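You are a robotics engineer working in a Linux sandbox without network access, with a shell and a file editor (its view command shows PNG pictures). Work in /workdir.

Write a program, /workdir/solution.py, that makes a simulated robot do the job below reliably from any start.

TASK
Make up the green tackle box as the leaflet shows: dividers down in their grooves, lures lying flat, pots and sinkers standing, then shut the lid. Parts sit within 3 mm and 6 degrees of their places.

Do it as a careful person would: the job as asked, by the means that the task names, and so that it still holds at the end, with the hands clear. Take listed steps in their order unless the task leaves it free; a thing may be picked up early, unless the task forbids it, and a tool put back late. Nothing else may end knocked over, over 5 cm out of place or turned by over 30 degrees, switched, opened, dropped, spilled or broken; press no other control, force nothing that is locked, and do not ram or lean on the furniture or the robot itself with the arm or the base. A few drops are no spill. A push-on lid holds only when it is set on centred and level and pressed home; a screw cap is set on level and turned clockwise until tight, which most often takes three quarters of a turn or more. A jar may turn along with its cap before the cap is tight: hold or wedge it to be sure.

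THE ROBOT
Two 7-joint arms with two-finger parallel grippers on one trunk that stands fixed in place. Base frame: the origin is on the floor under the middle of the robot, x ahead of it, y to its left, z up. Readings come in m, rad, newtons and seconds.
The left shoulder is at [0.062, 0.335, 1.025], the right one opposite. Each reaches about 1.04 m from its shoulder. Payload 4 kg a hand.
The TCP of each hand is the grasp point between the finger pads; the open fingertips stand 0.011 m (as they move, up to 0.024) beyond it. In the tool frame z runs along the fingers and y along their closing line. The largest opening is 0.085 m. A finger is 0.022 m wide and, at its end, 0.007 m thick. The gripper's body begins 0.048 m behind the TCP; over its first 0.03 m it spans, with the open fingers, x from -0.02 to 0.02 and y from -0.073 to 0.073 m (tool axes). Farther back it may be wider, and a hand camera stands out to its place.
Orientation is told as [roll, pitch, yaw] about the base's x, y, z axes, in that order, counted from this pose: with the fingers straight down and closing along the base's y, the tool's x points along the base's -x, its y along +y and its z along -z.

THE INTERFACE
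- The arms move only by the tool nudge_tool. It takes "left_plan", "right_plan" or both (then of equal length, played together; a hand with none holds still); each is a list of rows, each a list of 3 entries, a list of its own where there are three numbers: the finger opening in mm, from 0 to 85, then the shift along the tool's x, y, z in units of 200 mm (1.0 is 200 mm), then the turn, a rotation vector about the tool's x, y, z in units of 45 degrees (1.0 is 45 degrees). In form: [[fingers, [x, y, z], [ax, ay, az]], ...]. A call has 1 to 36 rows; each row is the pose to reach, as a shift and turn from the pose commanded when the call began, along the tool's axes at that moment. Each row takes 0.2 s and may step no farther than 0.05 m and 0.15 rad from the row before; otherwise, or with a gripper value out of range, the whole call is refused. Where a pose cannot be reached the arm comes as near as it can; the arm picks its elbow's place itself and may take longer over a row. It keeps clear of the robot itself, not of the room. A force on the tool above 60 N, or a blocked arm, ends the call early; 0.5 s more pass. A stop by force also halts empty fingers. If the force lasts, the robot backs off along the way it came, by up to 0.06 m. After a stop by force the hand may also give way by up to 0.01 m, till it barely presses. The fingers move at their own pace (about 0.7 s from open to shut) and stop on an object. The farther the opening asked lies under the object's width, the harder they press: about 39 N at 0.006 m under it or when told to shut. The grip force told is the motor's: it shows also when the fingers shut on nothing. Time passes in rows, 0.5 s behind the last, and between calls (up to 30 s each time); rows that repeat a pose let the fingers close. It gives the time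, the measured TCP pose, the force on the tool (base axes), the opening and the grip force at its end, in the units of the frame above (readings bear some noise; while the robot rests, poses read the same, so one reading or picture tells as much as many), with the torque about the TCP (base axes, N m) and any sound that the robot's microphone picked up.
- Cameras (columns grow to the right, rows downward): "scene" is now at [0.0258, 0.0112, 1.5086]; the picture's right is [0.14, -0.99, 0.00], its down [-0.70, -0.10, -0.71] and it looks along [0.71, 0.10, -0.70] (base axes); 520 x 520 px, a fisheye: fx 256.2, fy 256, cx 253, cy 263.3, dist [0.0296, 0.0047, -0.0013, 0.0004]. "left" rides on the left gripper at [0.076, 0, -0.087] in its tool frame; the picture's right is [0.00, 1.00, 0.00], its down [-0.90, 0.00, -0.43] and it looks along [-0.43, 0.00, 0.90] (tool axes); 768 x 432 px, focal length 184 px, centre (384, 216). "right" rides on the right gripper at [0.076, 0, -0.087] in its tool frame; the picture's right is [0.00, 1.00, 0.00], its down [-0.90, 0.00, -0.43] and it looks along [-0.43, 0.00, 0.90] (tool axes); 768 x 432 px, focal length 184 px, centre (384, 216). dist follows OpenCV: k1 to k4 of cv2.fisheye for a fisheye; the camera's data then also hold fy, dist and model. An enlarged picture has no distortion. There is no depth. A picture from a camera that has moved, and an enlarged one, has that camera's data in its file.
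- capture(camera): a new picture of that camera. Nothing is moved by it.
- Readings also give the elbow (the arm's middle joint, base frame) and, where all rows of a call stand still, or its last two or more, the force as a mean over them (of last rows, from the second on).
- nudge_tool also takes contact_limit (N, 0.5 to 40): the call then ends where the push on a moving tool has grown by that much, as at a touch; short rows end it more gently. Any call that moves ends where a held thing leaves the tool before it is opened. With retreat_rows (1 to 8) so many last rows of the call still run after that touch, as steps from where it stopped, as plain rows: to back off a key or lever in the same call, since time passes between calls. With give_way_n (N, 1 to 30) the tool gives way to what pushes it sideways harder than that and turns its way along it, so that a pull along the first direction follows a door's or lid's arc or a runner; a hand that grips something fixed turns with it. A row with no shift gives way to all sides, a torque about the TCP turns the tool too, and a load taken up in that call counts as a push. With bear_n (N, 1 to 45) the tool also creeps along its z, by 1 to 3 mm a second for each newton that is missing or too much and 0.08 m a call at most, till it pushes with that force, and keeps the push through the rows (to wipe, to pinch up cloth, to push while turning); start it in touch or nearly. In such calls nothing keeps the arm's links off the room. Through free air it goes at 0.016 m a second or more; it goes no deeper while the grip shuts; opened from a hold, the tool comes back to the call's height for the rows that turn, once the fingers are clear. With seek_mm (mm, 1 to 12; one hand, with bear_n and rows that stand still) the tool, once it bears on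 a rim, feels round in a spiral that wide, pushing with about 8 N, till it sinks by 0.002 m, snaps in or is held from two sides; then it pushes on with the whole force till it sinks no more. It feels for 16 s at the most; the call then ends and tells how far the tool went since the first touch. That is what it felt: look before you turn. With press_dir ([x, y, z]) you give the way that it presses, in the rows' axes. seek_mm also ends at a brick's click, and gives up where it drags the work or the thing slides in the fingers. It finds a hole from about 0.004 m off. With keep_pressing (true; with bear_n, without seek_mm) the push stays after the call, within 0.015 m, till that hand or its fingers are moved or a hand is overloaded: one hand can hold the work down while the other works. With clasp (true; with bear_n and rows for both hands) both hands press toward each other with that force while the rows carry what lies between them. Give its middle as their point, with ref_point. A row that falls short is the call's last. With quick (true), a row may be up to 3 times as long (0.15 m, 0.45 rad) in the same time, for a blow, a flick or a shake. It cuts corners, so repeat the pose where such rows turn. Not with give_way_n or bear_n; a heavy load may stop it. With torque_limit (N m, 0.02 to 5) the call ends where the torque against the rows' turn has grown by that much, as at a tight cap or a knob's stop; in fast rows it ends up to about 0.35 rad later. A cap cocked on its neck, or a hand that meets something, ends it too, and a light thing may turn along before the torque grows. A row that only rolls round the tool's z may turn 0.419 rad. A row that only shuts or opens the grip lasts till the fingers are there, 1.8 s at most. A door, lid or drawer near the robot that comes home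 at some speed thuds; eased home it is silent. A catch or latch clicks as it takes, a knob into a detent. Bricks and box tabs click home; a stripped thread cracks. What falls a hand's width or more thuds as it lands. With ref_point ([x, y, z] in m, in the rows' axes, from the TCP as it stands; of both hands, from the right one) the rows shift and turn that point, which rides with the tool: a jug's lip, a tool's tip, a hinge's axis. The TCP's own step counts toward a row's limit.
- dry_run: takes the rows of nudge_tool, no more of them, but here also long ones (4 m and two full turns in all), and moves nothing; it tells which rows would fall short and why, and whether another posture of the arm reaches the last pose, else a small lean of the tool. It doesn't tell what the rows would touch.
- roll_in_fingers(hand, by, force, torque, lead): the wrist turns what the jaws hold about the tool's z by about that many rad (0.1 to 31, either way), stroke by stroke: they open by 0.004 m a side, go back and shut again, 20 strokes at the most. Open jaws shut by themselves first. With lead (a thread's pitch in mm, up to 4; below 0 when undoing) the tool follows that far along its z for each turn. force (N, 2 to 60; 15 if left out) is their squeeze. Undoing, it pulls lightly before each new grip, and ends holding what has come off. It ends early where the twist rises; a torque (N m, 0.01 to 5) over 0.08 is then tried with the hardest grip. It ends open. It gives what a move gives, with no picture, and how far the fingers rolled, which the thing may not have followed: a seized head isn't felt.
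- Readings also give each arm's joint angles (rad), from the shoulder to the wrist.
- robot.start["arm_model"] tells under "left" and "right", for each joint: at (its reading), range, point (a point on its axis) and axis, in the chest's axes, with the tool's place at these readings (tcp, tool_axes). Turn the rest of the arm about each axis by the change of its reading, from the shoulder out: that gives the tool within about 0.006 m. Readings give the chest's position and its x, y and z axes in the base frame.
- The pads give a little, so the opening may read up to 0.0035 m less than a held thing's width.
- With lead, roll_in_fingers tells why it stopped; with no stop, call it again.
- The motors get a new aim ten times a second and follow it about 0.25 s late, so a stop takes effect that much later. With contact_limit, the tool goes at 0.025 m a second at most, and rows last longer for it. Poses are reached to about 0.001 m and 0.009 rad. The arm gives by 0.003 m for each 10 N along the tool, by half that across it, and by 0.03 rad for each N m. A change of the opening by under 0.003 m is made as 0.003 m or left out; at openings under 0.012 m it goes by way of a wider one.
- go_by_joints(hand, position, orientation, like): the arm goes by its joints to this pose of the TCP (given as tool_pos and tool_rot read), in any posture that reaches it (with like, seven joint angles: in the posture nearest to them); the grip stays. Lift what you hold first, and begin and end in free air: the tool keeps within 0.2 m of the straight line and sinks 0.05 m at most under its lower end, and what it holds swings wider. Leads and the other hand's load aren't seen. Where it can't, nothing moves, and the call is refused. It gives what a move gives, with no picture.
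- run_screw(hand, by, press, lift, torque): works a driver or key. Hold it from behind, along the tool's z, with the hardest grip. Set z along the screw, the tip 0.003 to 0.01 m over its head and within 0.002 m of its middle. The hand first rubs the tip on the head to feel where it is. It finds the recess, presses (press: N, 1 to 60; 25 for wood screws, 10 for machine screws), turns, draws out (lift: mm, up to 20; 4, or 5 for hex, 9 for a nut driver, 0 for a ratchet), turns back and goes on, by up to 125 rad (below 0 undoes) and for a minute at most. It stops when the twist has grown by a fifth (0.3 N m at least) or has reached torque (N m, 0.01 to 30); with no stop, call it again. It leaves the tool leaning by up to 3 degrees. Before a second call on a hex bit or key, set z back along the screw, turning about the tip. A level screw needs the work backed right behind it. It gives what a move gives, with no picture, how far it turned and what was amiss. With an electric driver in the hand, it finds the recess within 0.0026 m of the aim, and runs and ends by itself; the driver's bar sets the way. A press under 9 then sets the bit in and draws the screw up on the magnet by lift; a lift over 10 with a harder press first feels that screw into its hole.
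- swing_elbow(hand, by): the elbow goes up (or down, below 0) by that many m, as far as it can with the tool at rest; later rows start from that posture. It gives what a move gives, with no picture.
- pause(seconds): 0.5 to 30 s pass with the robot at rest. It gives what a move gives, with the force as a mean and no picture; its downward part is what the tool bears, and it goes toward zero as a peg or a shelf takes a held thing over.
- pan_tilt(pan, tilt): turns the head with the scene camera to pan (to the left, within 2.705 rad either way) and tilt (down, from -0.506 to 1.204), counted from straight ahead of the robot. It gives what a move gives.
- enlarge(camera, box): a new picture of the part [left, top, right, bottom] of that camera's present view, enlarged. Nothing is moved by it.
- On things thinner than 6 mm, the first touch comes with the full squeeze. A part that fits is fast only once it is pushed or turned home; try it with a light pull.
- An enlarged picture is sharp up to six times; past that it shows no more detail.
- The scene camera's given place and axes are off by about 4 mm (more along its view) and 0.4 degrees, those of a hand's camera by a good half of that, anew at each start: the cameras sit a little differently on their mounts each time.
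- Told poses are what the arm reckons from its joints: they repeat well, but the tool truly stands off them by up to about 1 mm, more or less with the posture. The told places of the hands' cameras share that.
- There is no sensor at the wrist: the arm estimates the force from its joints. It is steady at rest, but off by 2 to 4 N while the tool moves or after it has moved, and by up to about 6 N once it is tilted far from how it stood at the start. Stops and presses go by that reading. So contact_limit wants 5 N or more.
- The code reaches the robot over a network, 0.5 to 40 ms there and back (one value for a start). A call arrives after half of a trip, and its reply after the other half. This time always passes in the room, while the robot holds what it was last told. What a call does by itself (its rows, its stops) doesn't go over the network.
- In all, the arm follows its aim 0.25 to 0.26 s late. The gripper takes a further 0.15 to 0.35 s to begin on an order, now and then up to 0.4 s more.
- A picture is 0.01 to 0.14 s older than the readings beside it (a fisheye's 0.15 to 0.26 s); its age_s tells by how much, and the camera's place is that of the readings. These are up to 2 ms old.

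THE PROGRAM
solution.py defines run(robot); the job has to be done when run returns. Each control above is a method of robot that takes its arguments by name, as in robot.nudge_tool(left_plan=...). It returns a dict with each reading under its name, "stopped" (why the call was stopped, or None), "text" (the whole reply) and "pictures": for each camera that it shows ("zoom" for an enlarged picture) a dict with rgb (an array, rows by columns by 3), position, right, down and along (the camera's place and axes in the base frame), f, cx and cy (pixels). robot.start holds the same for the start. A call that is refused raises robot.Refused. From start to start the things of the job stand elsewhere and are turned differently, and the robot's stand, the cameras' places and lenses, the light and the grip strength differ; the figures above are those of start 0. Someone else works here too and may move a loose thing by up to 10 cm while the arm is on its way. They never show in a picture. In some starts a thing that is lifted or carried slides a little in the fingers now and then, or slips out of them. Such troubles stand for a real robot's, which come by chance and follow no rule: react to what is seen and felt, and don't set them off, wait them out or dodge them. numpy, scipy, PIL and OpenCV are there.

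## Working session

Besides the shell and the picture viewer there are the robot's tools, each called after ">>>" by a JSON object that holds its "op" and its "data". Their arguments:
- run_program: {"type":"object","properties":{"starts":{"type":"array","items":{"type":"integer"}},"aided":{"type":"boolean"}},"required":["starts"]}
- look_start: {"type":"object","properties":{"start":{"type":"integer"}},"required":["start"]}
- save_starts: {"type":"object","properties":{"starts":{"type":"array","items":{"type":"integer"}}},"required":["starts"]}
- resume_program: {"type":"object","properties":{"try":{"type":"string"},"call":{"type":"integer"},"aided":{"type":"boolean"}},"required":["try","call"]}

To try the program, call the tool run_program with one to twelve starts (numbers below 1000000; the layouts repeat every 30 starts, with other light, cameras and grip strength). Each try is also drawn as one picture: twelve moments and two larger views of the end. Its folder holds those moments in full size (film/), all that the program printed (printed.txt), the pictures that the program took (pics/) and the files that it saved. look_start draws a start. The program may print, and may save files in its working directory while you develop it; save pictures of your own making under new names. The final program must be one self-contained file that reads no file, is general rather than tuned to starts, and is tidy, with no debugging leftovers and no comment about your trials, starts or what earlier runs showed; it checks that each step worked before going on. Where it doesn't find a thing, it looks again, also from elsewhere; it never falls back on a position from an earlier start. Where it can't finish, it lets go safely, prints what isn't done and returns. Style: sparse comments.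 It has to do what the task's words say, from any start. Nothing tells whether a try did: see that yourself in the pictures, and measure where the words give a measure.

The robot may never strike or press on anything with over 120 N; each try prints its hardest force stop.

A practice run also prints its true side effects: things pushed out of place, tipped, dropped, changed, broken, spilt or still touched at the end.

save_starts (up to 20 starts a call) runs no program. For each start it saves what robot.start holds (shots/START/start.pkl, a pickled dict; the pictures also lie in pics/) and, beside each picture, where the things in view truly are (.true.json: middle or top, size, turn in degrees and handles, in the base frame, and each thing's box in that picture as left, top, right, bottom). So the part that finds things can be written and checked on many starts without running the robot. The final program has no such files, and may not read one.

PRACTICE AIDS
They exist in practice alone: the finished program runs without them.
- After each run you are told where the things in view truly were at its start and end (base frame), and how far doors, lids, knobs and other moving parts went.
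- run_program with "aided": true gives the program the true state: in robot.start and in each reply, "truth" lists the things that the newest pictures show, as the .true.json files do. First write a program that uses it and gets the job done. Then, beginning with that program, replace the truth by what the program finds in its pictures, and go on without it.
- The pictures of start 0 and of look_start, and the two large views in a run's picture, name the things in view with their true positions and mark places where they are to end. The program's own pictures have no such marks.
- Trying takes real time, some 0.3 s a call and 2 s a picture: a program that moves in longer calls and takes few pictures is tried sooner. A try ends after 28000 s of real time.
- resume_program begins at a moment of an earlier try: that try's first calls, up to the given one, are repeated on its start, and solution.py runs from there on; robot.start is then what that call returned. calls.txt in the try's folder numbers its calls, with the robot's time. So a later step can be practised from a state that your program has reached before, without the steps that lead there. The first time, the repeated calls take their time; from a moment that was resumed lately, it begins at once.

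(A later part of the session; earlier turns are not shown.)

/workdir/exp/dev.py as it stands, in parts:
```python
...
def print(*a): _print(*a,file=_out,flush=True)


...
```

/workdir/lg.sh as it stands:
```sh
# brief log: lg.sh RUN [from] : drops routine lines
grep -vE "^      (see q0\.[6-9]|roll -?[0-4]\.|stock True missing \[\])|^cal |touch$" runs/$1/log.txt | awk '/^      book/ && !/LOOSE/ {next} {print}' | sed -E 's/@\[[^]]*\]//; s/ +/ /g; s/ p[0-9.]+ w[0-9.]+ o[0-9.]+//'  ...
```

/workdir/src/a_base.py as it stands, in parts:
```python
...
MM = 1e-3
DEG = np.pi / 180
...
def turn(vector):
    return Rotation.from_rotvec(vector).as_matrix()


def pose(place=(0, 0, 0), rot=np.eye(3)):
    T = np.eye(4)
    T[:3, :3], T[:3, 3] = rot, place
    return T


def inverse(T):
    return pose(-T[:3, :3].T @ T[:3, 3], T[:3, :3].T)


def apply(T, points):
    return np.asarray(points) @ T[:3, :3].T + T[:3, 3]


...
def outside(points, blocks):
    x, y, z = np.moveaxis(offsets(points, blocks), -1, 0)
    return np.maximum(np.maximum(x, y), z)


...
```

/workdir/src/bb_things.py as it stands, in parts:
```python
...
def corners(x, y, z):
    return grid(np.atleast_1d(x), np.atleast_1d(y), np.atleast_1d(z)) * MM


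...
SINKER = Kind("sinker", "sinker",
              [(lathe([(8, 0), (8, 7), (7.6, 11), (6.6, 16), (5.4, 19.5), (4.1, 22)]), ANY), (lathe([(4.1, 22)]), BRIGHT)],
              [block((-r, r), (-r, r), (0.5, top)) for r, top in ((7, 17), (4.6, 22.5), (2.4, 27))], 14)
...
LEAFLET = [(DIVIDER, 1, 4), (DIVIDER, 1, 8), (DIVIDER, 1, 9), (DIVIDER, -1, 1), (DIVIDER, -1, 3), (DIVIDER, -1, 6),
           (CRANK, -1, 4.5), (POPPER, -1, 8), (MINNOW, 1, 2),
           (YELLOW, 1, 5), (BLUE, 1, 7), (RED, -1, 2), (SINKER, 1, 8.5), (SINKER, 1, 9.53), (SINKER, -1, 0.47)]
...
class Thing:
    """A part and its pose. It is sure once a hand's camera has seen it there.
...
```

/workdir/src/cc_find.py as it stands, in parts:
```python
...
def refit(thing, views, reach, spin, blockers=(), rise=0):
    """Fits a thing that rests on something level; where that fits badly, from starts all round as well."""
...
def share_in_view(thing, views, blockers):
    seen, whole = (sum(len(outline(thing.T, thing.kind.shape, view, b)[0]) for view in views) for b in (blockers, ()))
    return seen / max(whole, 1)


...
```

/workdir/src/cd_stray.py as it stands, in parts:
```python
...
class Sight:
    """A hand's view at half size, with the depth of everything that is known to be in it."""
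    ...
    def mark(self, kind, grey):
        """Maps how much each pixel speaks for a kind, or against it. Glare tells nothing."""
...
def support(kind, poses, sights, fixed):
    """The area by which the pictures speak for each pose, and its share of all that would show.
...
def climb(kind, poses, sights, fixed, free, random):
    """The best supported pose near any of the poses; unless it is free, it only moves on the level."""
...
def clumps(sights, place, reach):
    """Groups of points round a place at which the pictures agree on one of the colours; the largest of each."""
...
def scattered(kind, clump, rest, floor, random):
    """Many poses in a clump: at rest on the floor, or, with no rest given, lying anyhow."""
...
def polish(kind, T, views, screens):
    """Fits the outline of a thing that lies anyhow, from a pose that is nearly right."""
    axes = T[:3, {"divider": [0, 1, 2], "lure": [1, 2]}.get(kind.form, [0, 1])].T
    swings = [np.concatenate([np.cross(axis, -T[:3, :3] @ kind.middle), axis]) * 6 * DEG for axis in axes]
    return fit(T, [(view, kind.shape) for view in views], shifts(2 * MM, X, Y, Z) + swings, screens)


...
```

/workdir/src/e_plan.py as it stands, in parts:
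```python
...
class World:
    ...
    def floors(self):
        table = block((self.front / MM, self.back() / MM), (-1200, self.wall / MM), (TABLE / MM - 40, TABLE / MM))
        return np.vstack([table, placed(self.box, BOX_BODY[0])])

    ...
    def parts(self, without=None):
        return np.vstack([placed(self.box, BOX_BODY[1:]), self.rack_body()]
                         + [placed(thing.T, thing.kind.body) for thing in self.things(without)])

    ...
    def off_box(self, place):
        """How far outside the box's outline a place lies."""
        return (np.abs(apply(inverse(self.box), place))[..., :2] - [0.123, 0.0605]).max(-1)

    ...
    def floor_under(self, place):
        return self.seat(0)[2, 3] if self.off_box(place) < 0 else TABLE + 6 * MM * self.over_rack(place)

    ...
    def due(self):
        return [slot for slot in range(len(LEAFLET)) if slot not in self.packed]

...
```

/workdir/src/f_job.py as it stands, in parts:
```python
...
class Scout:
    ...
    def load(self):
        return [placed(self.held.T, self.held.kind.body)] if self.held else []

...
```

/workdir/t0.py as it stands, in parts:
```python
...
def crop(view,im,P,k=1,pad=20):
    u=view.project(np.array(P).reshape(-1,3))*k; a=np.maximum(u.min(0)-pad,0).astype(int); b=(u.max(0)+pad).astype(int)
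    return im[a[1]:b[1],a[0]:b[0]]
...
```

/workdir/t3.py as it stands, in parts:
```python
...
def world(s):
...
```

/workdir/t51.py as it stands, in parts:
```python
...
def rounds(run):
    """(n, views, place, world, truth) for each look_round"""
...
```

```bash
cd /workdir; cat t51.py t50.py | head -120; W=150 sh lg.sh 049_start153 | sed -n '/\[8[5-9][0-9] /,$p' | head -80
```

```text
from t33 import *
def rounds(run):
    """(n, views, place, world, truth) for each look_round"""
    L=pickle.load(open(f'runs/{run}/log.pkl','rb')); pics=[]
    for e in L:
        if 'pic' in e: pics.append(e)
        if 'round' in e and e['round']:
            d=e['world']; w=World()
            for k in 'front wall box lid rack cards packed'.split(): setattr(w,k,d[k])
            w.loose=[Thing([k for k in KINDS if k.name==n][0],T,sure=s) for n,T,s in d['loose']]
            V=[View(dict(p['pic'],rgb=cv2.imdecode(p['pic']['rgb'],1)),*c) for p,c in zip(pics[-4:],e['round'])]
            yield pics[-1]['n'],V,e['place'],w,e['truth']
from t33 import *
def world0(run):
    d=[e for e in pickle.load(open(f'runs/{run}/log.pkl','rb')) if 'world0' in e][0]['world0']; w=World()
    for k in 'front wall box lid rack cards'.split(): setattr(w,k,d[k])
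    w.loose=[Thing([k for k in KINDS if k.name==n][0],T) for n,T in d['loose']]; return w
if __name__=='__main__':
    w=world0('030_start24'); P=Planner(FakeRig(),w)
    print(w.front,w.wall,w.box[:2,3],yaw_of(w.box)/DEG,w.lid/DEG,[(c[:2,3].round(2),round(yaw_of(c)/DEG)) for c in w.cards])
    print([(t.kind.name,t.place.round(3)) for t in w.loose if not P.gets(t)],[s for s in range(15) if not P.ahead(s).reaches(s)])
    cov=[t for t in w.loose if not P.gets(t)]
    for T in P.box_places(unit(w.box[:3,3]-cov[0].place),0.046):
        Q=P.supposing(box=T); print((T-w.box)[:2,3].round(3),[Q.gets(t) for t in cov],[s for s in range(15) if not Q.ahead(s).reaches(s)],bool(Q.lid_way()))
def world_at(run,n):
    L=pickle.load(open(f'runs/{run}/log.pkl','rb')); last=0; out=None
    for e in L:
        last=e.get('n',last)
        if 'round' in e and last<=n: out=e
    d=out['world']; w=World()
    for k in 'front wall box lid rack cards packed'.split(): setattr(w,k,d[k])
    w.loose=[Thing([k for k in KINDS if k.name==n][0],T,sure=s) for n,T,s in d['loose']]; return w,out
[851 1227s] take sinker left lean45
 pinch 10.8->16.1 19N [ 3. -3. -2.]
[866 1248s] put left lean45
 [872 1265s] stopped in row 3 (left hand): the held thing left the tool
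 blocked in put short [0.5 0.1 3.4] force [-0. 2. -3.] tip [-116.3 -29. 56.9] w 8.1
Looking again: stopped in row 3 (left hand): the held thing left the tool; the commanded pose is now the measured one
[875 1269s] survey
[882 1272s] inspect
 locate sinker -
[892 1296s] search [0.521 0.038 0.75 ]
 locate sinker [-108. -38. 15.] t0 q0.60 err [ 2. -7. 3.] t92 0.2s
 locate sinker -
 locate sinker [-108. -38. 15.] t0 q0.60 err [ 2. -7. 3.] t92 0.2s
[911 1340s] inspect
 locate sinker -
[920 1366s] search [ 0.657 -0.112 0.75 ]
 locate sinker -
[931 1392s] search [ 0.568 -0.22 0.75 ]
 locate sinker -
[940 1415s] search [0.395 0.408 0.75 ]
 locate sinker -
[950 1440s] search [0.395 0.208 0.75 ]
 locate sinker -
[958 1460s] search [0.395 0.008 0.75 ]
 locate sinker -
[966 1481s] search [ 0.395 -0.192 0.75 ]
 locate sinker -
[975 1507s] search [ 0.395 -0.392 0.75 ]
 locate sinker -
[983 1527s] search [ 0.395 -0.592 0.75 ]
 locate sinker [467. 340. 7.] t101 q0.44 err [ 12. -475. -10.] t0 3.9s
 locate sinker -
 locate sinker [467. 340. 7.] t101 q0.44 err [ 12. -475. -10.] t0 4.3s
 locate sinker -
 locate sinker [467. 340. 7.] t101 q0.44 err [ 12. -475. -10.] t0 4.0s
 locate sinker -
 locate sinker [467. 340. 7.] t101 q0.44 err [ 12. -475. -10.] t0 4.1s
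 locate sinker -
 locate sinker [467. 340. 7.] t101 q0.44 err [ 12. -475. -10.] t0 4.1s
[1027 1643s] search [0.585 0.408 0.75 ]
 locate sinker -
[1037 1674s] search [0.585 0.208 0.75 ]
 locate sinker -
[1045 1696s] search [0.585 0.008 0.75 ]
 locate sinker -
[1053 1718s] search [ 0.585 -0.192 0.75 ]
 locate sinker -
[1062 1744s] search [ 0.585 -0.392 0.75 ]
 locate sinker -
[1070 1763s] search [ 0.585 -0.592 0.75 ]
 locate sinker [399. 423. 7.] t101 q0.50 err [ 119. -474. -10.] t0 3.8s
 locate sinker -
 locate sinker [399. 423. 7.] t101 q0.50 err [ 119. -474. -10.] t0 3.2s
 locate sinker -
 locate sinker [399. 423. 7.] t101 q0.50 err [ 119. -474. -10.] t0 3.7s
 locate sinker -
 locate sinker [399. 423. 7.] t101 q0.50 err [ 119. -474. -10.] t0 2.8s
 locate sinker -
 locate sinker [399. 423. 7.] t101 q0.50 err [ 119. -474. -10.] t0 3.8s
 locate sinker -
 locate sinker [399. 423. 7.] t101 q0.50 err [ 119. -474. -10.] t0 3.7s
 locate sinker -
 locate sinker [399. 423. 7.] t101 q0.50 err [ 119. -474. -10.] t0 2.9s
 locate sinker -
 locate sinker [399. 423. 7.] t101 q0.50 err [ 119. -474. -10.] t0 3.9s
 locate sinker -
 locate sinker [399. 423. 7.] t101 q0.50 err [ 119. -474. -10.] t0 2.9s
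[1150 1984s] search [0.775 0.408 0.75 ]
 locate sinker -
[1159 2011s] search [0.775 0.208 0.75 ]
 locate sinker -
[1167 2033s] search [0.775 0.008 0.75 ]
 locate sinker -
[1177 2060s] search [ 0.775 -0.192 0.75 ]
 locate sinker -
[1185 2081s] search [ 0.775 -0.392 0.75 ]
 locate sinker -
[1194 2104s] search [ 0.775 -0.592 0.75 ]
 locate sinker -
[1202 2122s] inspect
```

```bash
cd /workdir; cat > t90.py <<'E'
from t80 import *
import time
def cands(views, place, reach, world, slots):
    screens=[world.screens()]; out=[]
    for slot in slots:
        seat=world.seat(slot)
        for name,rests in (('up',[pose()]),('lie',[pose(rot=turn(Z*a*DEG))@SINKER.fallen for a in (90,270)])):
            starts=[Thing(SINKER, seat@pose(y*MM*Y)@r) for y in range(-18,19,6) for r in rests]
            fits=[refit(s,views,4*MM,20*DEG,screens) for s in starts if np.linalg.norm(s.place-place)<reach]
            if not fits: continue
            s=Thing(SINKER,*max(fits,key=lambda f:f[1]))
            out.append((slot,name,s,share_in_view(s,views,screens)))
    return out
if __name__=='__main__':
  for run in sys.argv[1:]:
    for n,V,place,w,tr in rounds(run):
        slots=[s for s in w.due() if LEAFLET[s][0] is SINKER and np.linalg.norm(w.seat(s)[:3,3]-place)<0.17]
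        if not slots or len(w.packed)<6: continue
        t0=time.time()
        for slot,name,s,sh in cands(V,place,0.17,w,slots):
            u=min([t for t in tr or [] if 'sinker' in t['name']],key=lambda t:np.linalg.norm(s.place-t['centre']),default=None)
            e=np.round((s.place-u['centre'])/MM) if u else None
            if s.quality>0.45 or (u and np.linalg.norm(e)<20): print(run,n,slot,name,f'q{s.quality:.2f} sh{sh:.2f}',np.round(apply(inverse(w.box),s.place)/MM),'true' if u and np.linalg.norm(e)<20 else 'EMPTY',e,u and u['tilt'],f'{time.time()-t0:.1f}s',flush=True)
E
python t90.py 049_start153
```

```text
049_start153 556 14 up q0.59 sh0.26 [-103.  -33.   15.] EMPTY [-125.   27.    1.] 0 0.3s
049_start153 556 14 lie q0.76 sh0.25 [-107.  -24.   11.] EMPTY [-115.   25.   -2.] 0 0.3s
049_start153 892 14 up q0.55 sh0.68 [-106.  -38.   15.] true [-1. -6.  4.] 92 0.5s
049_start153 892 14 lie q0.61 sh0.27 [-109.  -49.   11.] true [-7.  2. -0.] 92 0.5s
049_start153 902 14 up q0.60 sh0.85 [-108.  -38.   15.] true [ 2. -7.  3.] 92 0.5s
049_start153 902 14 lie q0.50 sh0.78 [-110.  -40.   11.] true [ 2. -4. -0.] 92 0.5s
049_start153 910 14 up q0.33 sh0.76 [-107.  -40.   15.] true [-0. -6.  3.] 92 0.9s
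049_start153 910 14 lie q0.54 sh0.58 [-110.  -42.   11.] true [ 0. -3. -0.] 92 0.9s
049_start153 920 14 up q0.53 sh0.64 [-106.  -36.   15.] true [ 2. -9.  3.] 92 0.5s
049_start153 920 14 lie q0.57 sh0.57 [-110.  -39.   11.] true [ 3. -4. -0.] 92 0.5s
049_start153 966 14 up q0.53 sh0.43 [-106.  -44.   15.] true [-5. -4.  3.] 92 0.4s
049_start153 966 14 lie q0.58 sh0.37 [-110.  -39.   11.] true [ 2. -5. -0.] 92 0.4s
049_start153 1053 14 up q0.50 sh0.84 [-107.  -39.   15.] true [ 1. -6.  3.] 92 0.5s
049_start153 1053 14 lie q0.57 sh0.61 [-110.  -42.   11.] true [-0. -2. -0.] 92 0.5s
049_start153 1211 14 up q0.56 sh0.63 [-106.  -36.   15.] true [  2. -10.   3.] 92 0.4s
049_start153 1211 14 lie q0.60 sh0.26 [-107.  -12.   11.] EMPTY [ 21. -24.  -0.] 92 0.4s
049_start153 1258 14 up q0.64 sh0.39 [-104.  -41.   15.] true [-3. -7.  3.] 92 0.4s
049_start153 1258 14 lie q0.64 sh0.32 [-107.  -40.   11.] true [-0. -6. -0.] 92 0.4s
049_start153 1266 14 up q0.31 sh0.76 [-110.  -38.   15.] true [ 3. -5.  3.] 92 0.9s
049_start153 1266 14 lie q0.63 sh0.57 [-111.  -41.   11.] true [ 1. -2. -0.] 92 0.9s
```

```bash
cd /workdir; cat > t91.py <<'E'
from t80 import *
run=sys.argv[1]; ns=eval(sys.argv[2]); rows=[]
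for n,V,place,w,tr in rounds(run):
    if n in ns:
        c=apply(w.box,np.array(eval(sys.argv[3]))*MM)
        rows.append(np.hstack([cv2.resize(crop(v,v.rgb,c+corners((-25,25),(-30,30),(-8,22)),pad=0),(380,300),interpolation=cv2.INTER_CUBIC) for v in V]))
cv2.imwrite('v.png',np.vstack(rows)[...,::-1])
E
python t91.py 049_start153 "(892,902,910,1266)" "(-110,-38,12)"
```

```text
(no output)
```

View /workdir/v.png

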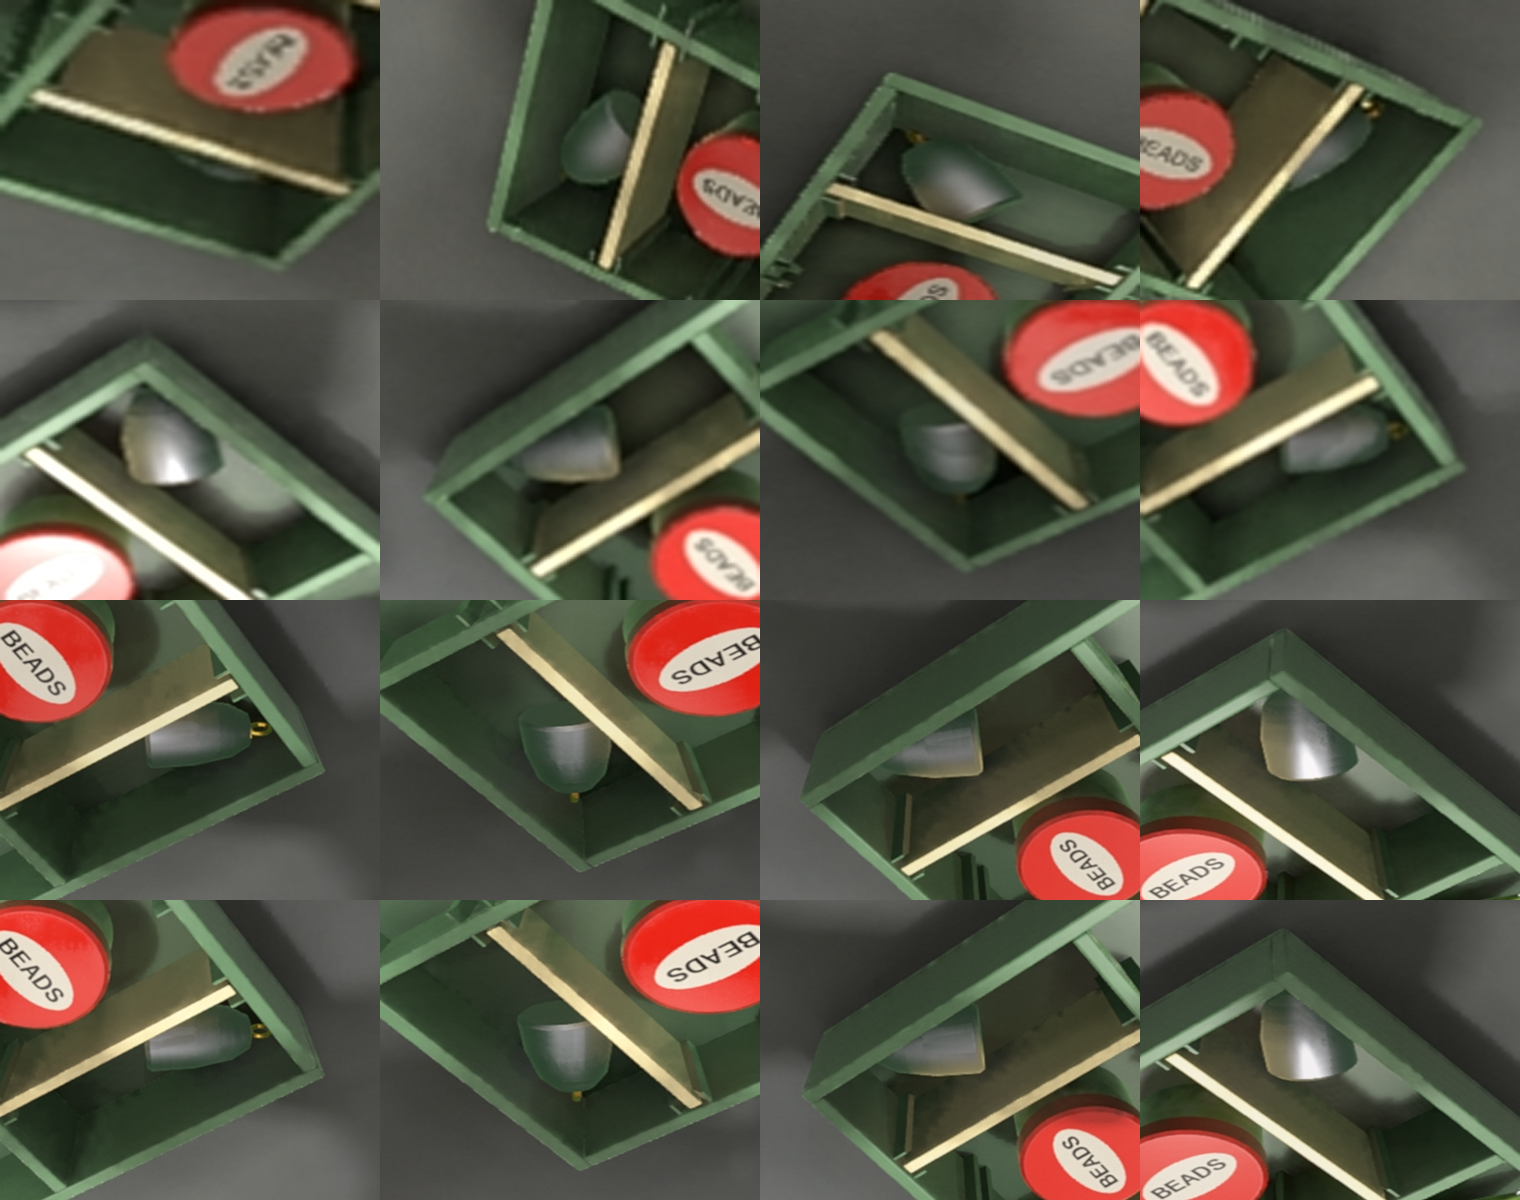

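```bash
cd /workdir; cat > t92.py <<'E'
from t80 import *
run=sys.argv[1]; ns=eval(sys.argv[2]); rows=[]; kind=SINKER
for n,V,place,w,tr in rounds(run):
    if n in ns:
        c=apply(w.box,np.array(eval(sys.argv[3]))*MM)
        sights=[Sight(v,w) for v in V]
        grey=np.median(np.vstack([s.log[s.bare] for s in sights]+[sights[0].log[0]]),axis=0)
        for s in sights: s.mark(kind,grey)
        row=[]
        for v,s in zip(V,sights):
            im=np.zeros(s.marks[0].shape+(3,),np.uint8); im[...,0]=np.clip(128+127*s.marks[0],0,255); im[...,1]=np.clip(128+127*s.marks[1],0,255); im[...,2]=s.covered*255
            im=cv2.resize(im,v.rgb.shape[1::-1],interpolation=cv2.INTER_NEAREST)
            row.append(cv2.resize(crop(v,(im*0.6+v.rgb*0.4).astype(np.uint8),c+corners((-25,25),(-30,30),(-8,22)),pad=0),(380,300),interpolation=cv2.INTER_CUBIC))
        rows.append(np.hstack(row))
        print(n,[np.round(apply(inverse(w.box),t['centre'])/MM,1) for t in tr if 'sinker' in t['name']])
        for cl in clumps(sights,c,0.03):
            print('  clump',len(cl),np.round(apply(inverse(w.box),cl.mean(0))/MM))
            middle,random=cl.mean(0),np.random.default_rng(0); floor=w.floor_under(middle); fixed=np.vstack([w.floors(),w.parts()]); fixed=fixed[outside(middle,fixed)<0.03]
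            for rest,price in kind.rests+[(None,0.17)]:
                free=rest is None
                T=climb(kind,scattered(kind,cl,rest,floor,random),sights,fixed,free,random)
                a=np.ravel(support(kind,T[None],sights,fixed))
                T2,q=polish(kind,T,V,[w.screens()]) if free else refit(Thing(kind,T),V,2.5*MM,8*DEG,[w.screens()])
                t=Thing(kind,T2)
                print('     ',price,np.round(apply(inverse(w.box),t.place)/MM),round(t.tilt/DEG),a.round(2),np.ravel(support(kind,T2[None],sights,fixed)).round(2),round(q,2))
cv2.imwrite('v.png',np.vstack(rows)[...,::-1])
E
python t92.py 049_start153 "(892,902,910)" "(-110,-38,12)"
```

```text
892 [array([83.8, 30.6, 16.4]), array([-111.6,  -41.9,   11.4]), array([108.6,  30.3,  16.4])]
  clump 21 [-108.  -35.   17.]
      0 [-100.  -33.   15.] 0 [8.26 0.79] [3.03 0.49] 0.4
      0.02 [-102.  -42.   11.] 101 [15.85  0.51] [2.72 0.08] 0.49
      0.17 [-105.  -33.   16.] 37 [22.02  0.66] [10.57  0.44] 0.48
902 [array([83.6, 29.3, 16.6]), array([-111.6,  -43.6,   11.6]), array([108.5,  29. ,  16.6])]
  clump 59 [-133.  -39.    5.]
      0 [-110.  -41.   11.] 0 [-0.26 -0.  ] [-13.09  -0.14] 0.52
      0.02 [-131.  -42.    7.] 101 [33.66  0.2 ] [-18.59  -0.12] 0.26
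      0.17 [-134.  -44.    7.] 118 [38.65  0.27] [1.87 0.02] 0.26
  clump 46 [-108.  -40.   15.]
      0 [-108.  -38.   15.] 0 [4.09 0.04] [-5.89 -0.06] 0.6
      0.02 [-103.  -38.   11.] 101 [18.6   0.19] [8.81 0.08] 0.5
      0.17 [-104.  -39.   12.] 122 [24.33  0.23] [8.21 0.08] 0.63
  clump 8 [-103.  -68.    8.]
      0 [-96. -54.  11.] 0 [-0.03 -0.11] [-1.83 -1.05] 0.43
      0.02 [-111.  -70.    7.] 101 [-36.4   -0.22] [-62.29  -0.39] 0.25
      0.17 [-108.  -73.  -11.] 101 [0.71 0.12] [-0.19 -0.75] 0.17
  clump 5 [-137.  -43.   36.]
      0 [-110.  -41.   11.] 0 [12.87  0.14] [3.73 0.04] 0.51
      0.02 [-132.  -42.    7.] 101 [26.38  0.16] [-16.9   -0.11] 0.27
      0.17 [-134.  -43.    4.] 120 [65.37  0.54] [49.49  0.4 ] 0.27
  clump 5 [-105.  -47.    9.]
      0 [-108.  -38.   15.] 0 [4.18 0.04] [-1.07 -0.01] 0.59
      0.02 [-103.  -39.   11.] 101 [18.77  0.19] [9.64 0.08] 0.52
      0.17 [-104.  -40.   13.] 119 [21.94  0.24] [5.88 0.08] 0.65
910 [array([83.6, 29.3, 16.6]), array([-111.6,  -43.6,   11.6]), array([108.5,  29. ,  16.6])]
  clump 83 [-132.  -39.    5.]
      0 [-123.  -54.   11.] 0 [-17.4   -1.07] [-28.77  -1.17] 0.19
      0.02 [-132.  -44.    7.] 101 [42.6   0.26] [9.06 0.06] 0.13
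      0.17 [-138.  -42.    7.] 124 [50.68  0.53] [6.8  0.05] 0.09
  clump 50 [-108.  -39.   14.]
      0 [-108.  -39.   15.] 0 [2.94 0.03] [-6.27 -0.06] 0.32
      0.02 [-110.  -42.   11.] 101 [13.49  0.08] [-2.01 -0.01] 0.38
      0.17 [-110.  -39.   12.] 125 [30.51  0.28] [3.45 0.03] 0.33
  clump 32 [-107.  -68.    7.]
      0 [-95. -54.  11.] 0 [-6.39 -1.11] [-14.19  -1.25] 0.2
      0.02 [-116.  -72.    7.] 101 [20.84  0.11] [9.11 0.05] 0.09
      0.17 [-114.  -76.    8.] 130 [37.72  0.28] [21.36  0.15] 0.07
  clump 6 [-140.  -44.   29.]
      0 [-120.  -54.   11.] 0 [-18.07  -1.11] [-53.22  -1.16] 0.24
      0.02 [-132.  -44.    7.] 101 [42.48  0.25] [9.36 0.06] 0.13
      0.17 [-132.  -45.    9.] 118 [49.55  0.31] [-5.99 -0.05] 0.14
```

View /workdir/v.png

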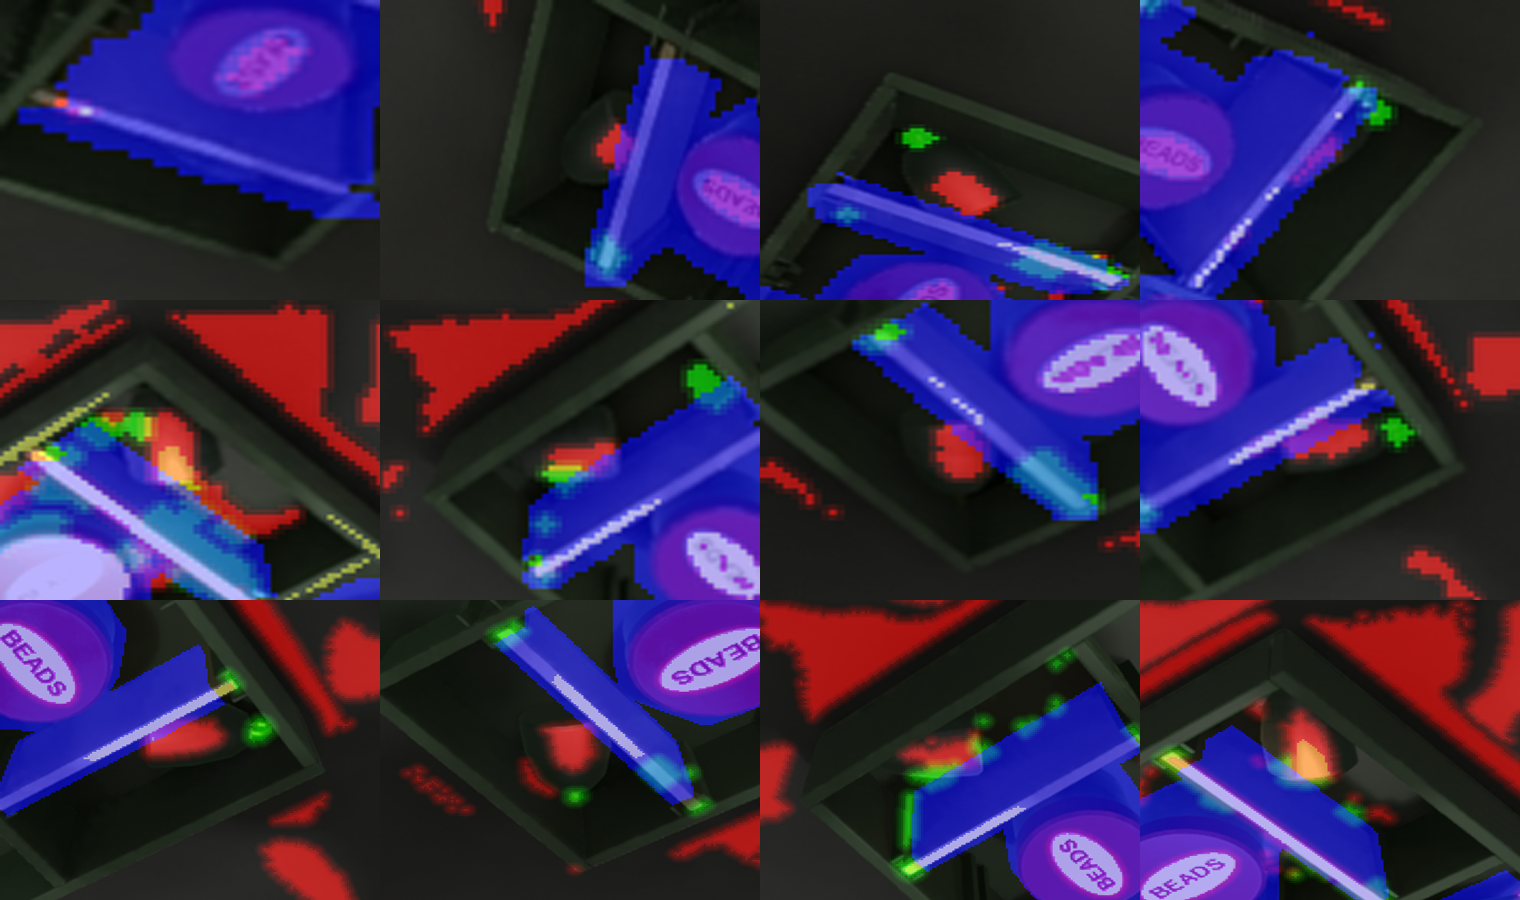

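```bash
cd /workdir; ls runs | sed 's/_start.*//' | uniq -c | tr '\n' ' '; df -h /workdir | tail -1; cat > t93.py <<'E'
from t80 import *
import glob,os
out=[]
for d in sorted(glob.glob('runs/0[2-5]*')):
    run=d[5:]
    if not os.path.exists(d+'/log.pkl'): continue
    try:
        L=pickle.load(open(d+'/log.pkl','rb')); pics=[]
    except Exception: continue
    for e in L:
        if 'pic' in e: pics.append(e)
        if 'round' in e and e['round'] and e.get('truth') and 'world' in e and 'place' in e:
            w=e['world']; B=w['box']
            for t in e['truth']:
                if 'sinker' in t['name']:
                    p=apply(inverse(B),np.array(t['centre']))/MM
                    if abs(p[0])<123 and abs(p[1])<60 and (t['tilt']>10 or p[2]>20): print(run,pics[-1]['n'],p.round(),t['tilt'],round(np.linalg.norm(e['place']-t['centre'])/MM))
E
python t93.py
```

```text
      1 002       1 004       1 005       1 006       1 007       1 008       1 009       1 010       1 011       2 012      10 013       4 014       1 015       1 016       1 017       1 018       3 019       1 020       2 021       1 022       1 023       1 024       4 025       8 026       6 027       1 028       1 029       6 030       1 031       1 032       1 033       3 034       1 035       2 036       3 037       6 038       3 040       3 041       8 042       1 043       1 044       1 045       1 046       1 047      12 048      12 049       1 050 /dev/vda        252G   13G   69G  16% /
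026_start12 323 [ 39. -33.  12.] 101 51
026_start12 351 [ 35. -17.  11.] 101 40
026_start12 376 [ 35. -17.  11.] 101 40
026_start16 250 [-64. -35.  11.] 101 74
026_start16 284 [-64. -35.  11.] 101 74
026_start16 313 [-59. -36.  11.] 101 70
026_start16 342 [-59. -36.  11.] 101 70
026_start16 342 [ 53. -46.  11.] 101 71
026_start16 369 [-59. -35.  11.] 101 70
026_start16 369 [ 53. -46.  11.] 101 71
026_start16 416 [-59. -36.  11.] 101 69
026_start16 416 [ 52. -47.  11.] 101 71
026_start20 359 [-20. -14.  12.] 101 26
026_start20 388 [-20. -14.  12.] 101 26
026_start20 388 [-53.  18.  12.] 101 56
026_start20 414 [-20. -14.  12.] 101 26
026_start20 414 [-53.  18.  12.] 101 56
026_start20 440 [-20. -14.  12.] 101 26
026_start20 440 [-52.  18.  12.] 101 56
026_start29 355 [-101.   35.   11.] 101 108
026_start29 383 [-101.   35.   11.] 101 108
026_start29 383 [-5. 48. 11.] 101 49
026_start29 411 [-101.   37.   11.] 101 108
026_start29 411 [-5. 48. 11.] 101 49
026_start29 443 [-101.   37.   12.] 101 108
026_start29 443 [-5. 48. 12.] 101 49
026_start29 477 [-101.   37.   11.] 101 108
026_start29 477 [-5. 48. 11.] 101 49
026_start3 276 [-8. 11. 11.] 101 16
026_start3 306 [-8. 11. 11.] 101 16
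026_start5 356 [-56.  29.  11.] 101 64
026_start5 392 [-10. -21.  12.] 93 24
026_start5 392 [-56.  29.  11.] 101 64
026_start5 420 [-17. -18.  11.] 101 26
026_start5 420 [-56.  29.  11.] 101 64
026_start5 443 [-18. -18.  11.] 101 26
026_start5 443 [-56.  29.  11.] 101 64
026_start5 470 [-17. -18.  11.] 101 26
026_start5 470 [-56.  29.  11.] 101 64
027_start1 1391 [82. 22. 16.] 72 85
027_start1 1399 [87. 17. 16.] 72 106
027_start1 1408 [87. 17. 16.] 72 5
027_start1 1469 [88. 16. 16.] 72 89
027_start1 1477 [87. 17. 16.] 72 105
027_start1 1486 [87. 17. 16.] 72 6
027_start1 1507 [88. 16. 16.] 72 89
027_start1 1515 [87. 17. 16.] 72 105
027_start1 1524 [87. 17. 16.] 72 6
027_start1 1547 [88. 16. 16.] 73 90
027_start1 1555 [87. 17. 16.] 73 105
027_start1 1564 [87. 17. 16.] 73 6
048_start132 892 [-104.   -9.   36.] 56 105
048_start132 900 [-104.   -9.   36.] 56 232
048_start132 918 [-104.   -9.   36.] 56 313
049_start153 892 [-112.  -42.   11.] 92 120
049_start153 902 [-112.  -44.   12.] 92 18
049_start153 910 [-112.  -44.   12.] 92 8
049_start153 920 [-112.  -44.   12.] 92 120
049_start153 931 [-112.  -43.   12.] 92 218
049_start153 940 [-112.  -43.   12.] 92 280
049_start153 950 [-112.  -43.   12.] 92 373
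049_start153 958 [-112.  -43.   12.] 92 196
049_start153 966 [-112.  -43.   12.] 92 133
049_start153 975 [-112.  -43.   12.] 92 278
049_start153 983 [-112.  -43.   12.] 92 465
049_start153 991 [-112.  -43.   12.] 92 660
049_start153 999 [-112.  -43.   12.] 92 695
049_start153 1008 [-112.  -43.   12.] 92 690
049_start153 1017 [-112.  -43.   12.] 92 692
049_start153 1026 [-112.  -43.   12.] 92 691
049_start153 1037 [-112.  -43.   12.] 92 358
049_start153 1045 [-112.  -43.   12.] 92 165
049_start153 1053 [-112.  -43.   12.] 92 82
049_start153 1062 [-112.  -43.   12.] 92 257
049_start153 1070 [-112.  -43.   12.] 92 453
049_start153 1078 [-112.  -43.   12.] 92 652
049_start153 1086 [-112.  -43.   12.] 92 691
049_start153 1095 [-112.  -43.   12.] 92 691
049_start153 1104 [-112.  -43.   12.] 92 695
049_start153 1113 [-112.  -43.   12.] 92 692
049_start153 1122 [-112.  -43.   12.] 92 690
049_start153 1131 [-112.  -43.   12.] 92 692
049_start153 1140 [-112.  -43.   12.] 92 686
049_start153 1149 [-112.  -43.   12.] 92 690
049_start153 1159 [-112.  -43.   12.] 92 435
049_start153 1167 [-112.  -43.   12.] 92 297
049_start153 1177 [-112.  -43.   12.] 92 261
049_start153 1185 [-112.  -43.   12.] 92 357
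049_start153 1194 [-112.  -43.   12.] 92 516
049_start153 1202 [-112.  -43.   12.] 92 697
049_start153 1211 [-112.  -43.   12.] 92 120
049_start153 1222 [-112.  -43.   12.] 92 217
049_start153 1232 [-112.  -43.   12.] 92 280
049_start153 1242 [-112.  -43.   12.] 92 373
049_start153 1250 [-112.  -43.   12.] 92 196
049_start153 1258 [-112.  -43.   12.] 92 133
049_start153 1266 [-112.  -43.   12.] 92 9
049_start153 1276 [-112.  -43.   12.] 92 278
049_start153 1284 [-112.  -43.   12.] 92 465
049_start153 1292 [-112.  -43.   12.] 92 660
049_start153 1300 [-112.  -43.   12.] 92 694
049_start153 1309 [-112.  -43.   12.] 92 689
049_start153 1318 [-112.  -43.   12.] 92 687
049_start153 1327 [-112.  -43.   12.] 92 688
049_start153 1336 [-112.  -43.   12.] 92 694
049_start153 1345 [-112.  -43.   12.] 92 690
049_start153 1354 [-112.  -43.   12.] 92 687
```

```bash
cd /workdir; cat t33.py | head -20; cat > t94.py <<'E'
from t80 import *
import glob,os
# cache of rounds with sinkers in/near the box that are not packed
out=[]
for d in sorted(glob.glob('runs/0[2-5]*')):
    run=d[5:]
    if not os.path.exists(d+'/log.pkl'): continue
    try:
        R=list(rounds(run))
    except Exception as e: continue
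    for n,V,place,w,tr in R:
        if not tr or w.off_box(place)>0.1 or len(V)<4: continue
        S=[t for t in tr if 'sinker' in t['name']]
        out.append((run,n,[(dict(rgb=cv2.imencode('.png',v.rgb)[1],f=v.f,cx=v.centre[0]+.5,cy=v.centre[1]+.5),v.camera,v.blockers) for v in V],place,dict(vars(w),loose=[(t.kind.name,t.T,t.sure) for t in w.loose]),tr))
print(len(out)); pickle.dump(out,open('boxrounds.pkl','wb'))
E
time python t94.py; ls -la boxrounds.pkl
```

```text
from t0 import *
class FakeRig:
    def __init__(s):
        st=pickle.load(open('shots/0/start.pkl','rb')); s.chains={h:Chain(st,h) for h in HANDS}; s.q={h:PARKED.copy() for h in HANDS}
    def joints(s,h): return s.q[h]
    def width(s,h): return 20
def surveyed(run):
    L=[e for e in load(run) if 'pic' in e and e['cam']=='scene'][1:7]
    S=Scout.__new__(Scout); S.world=World(); S.doubts=[]; S.take_stock(Scan([View(e['pic']) for e in L])); return S.world
if __name__=='__main__':
    w=surveyed('027_start24'); rig=FakeRig(); P=Planner(rig,w)
    print(w.front,w.wall,w.box[:2,3],yaw_of(w.box)/DEG,[(c[:2,3].round(2),round(yaw_of(c)/DEG)) for c in w.cards])
    for s in range(3): w.packed[s]=inverse(w.box)@w.seat(s)
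    th=min(w.loose,key=lambda t:np.linalg.norm(t.place-[0.399,0.258,0.761]))
    for s in (3,4,5):
        m=P.pack(th,s); print(s,w.seat(s)[:2,3],m and (m.price,m.pick.hand,m.pick.q.round(2),m.put.q.round(2)))
    m=P.pack(th,3); ch=rig.chains['right']
    for q in (PARKED,m.pick.q):
        T,l=ch.links(q); b=np.concatenate([l,placed(T,gripper(20))],1); print(T[0,:3,3].round(2),clearance(b,w.blocks()),clearance(b,P.other_arm('right'),0.2))
    print(rig.chains['left'].links(PARKED)[0][0,:3,3])
673
-rw-r--r-- 1 agent agent 1217639678 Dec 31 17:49 boxrounds.pkl
real	1m12.097s
user	1m10.215s
sys	0m1.923s
```

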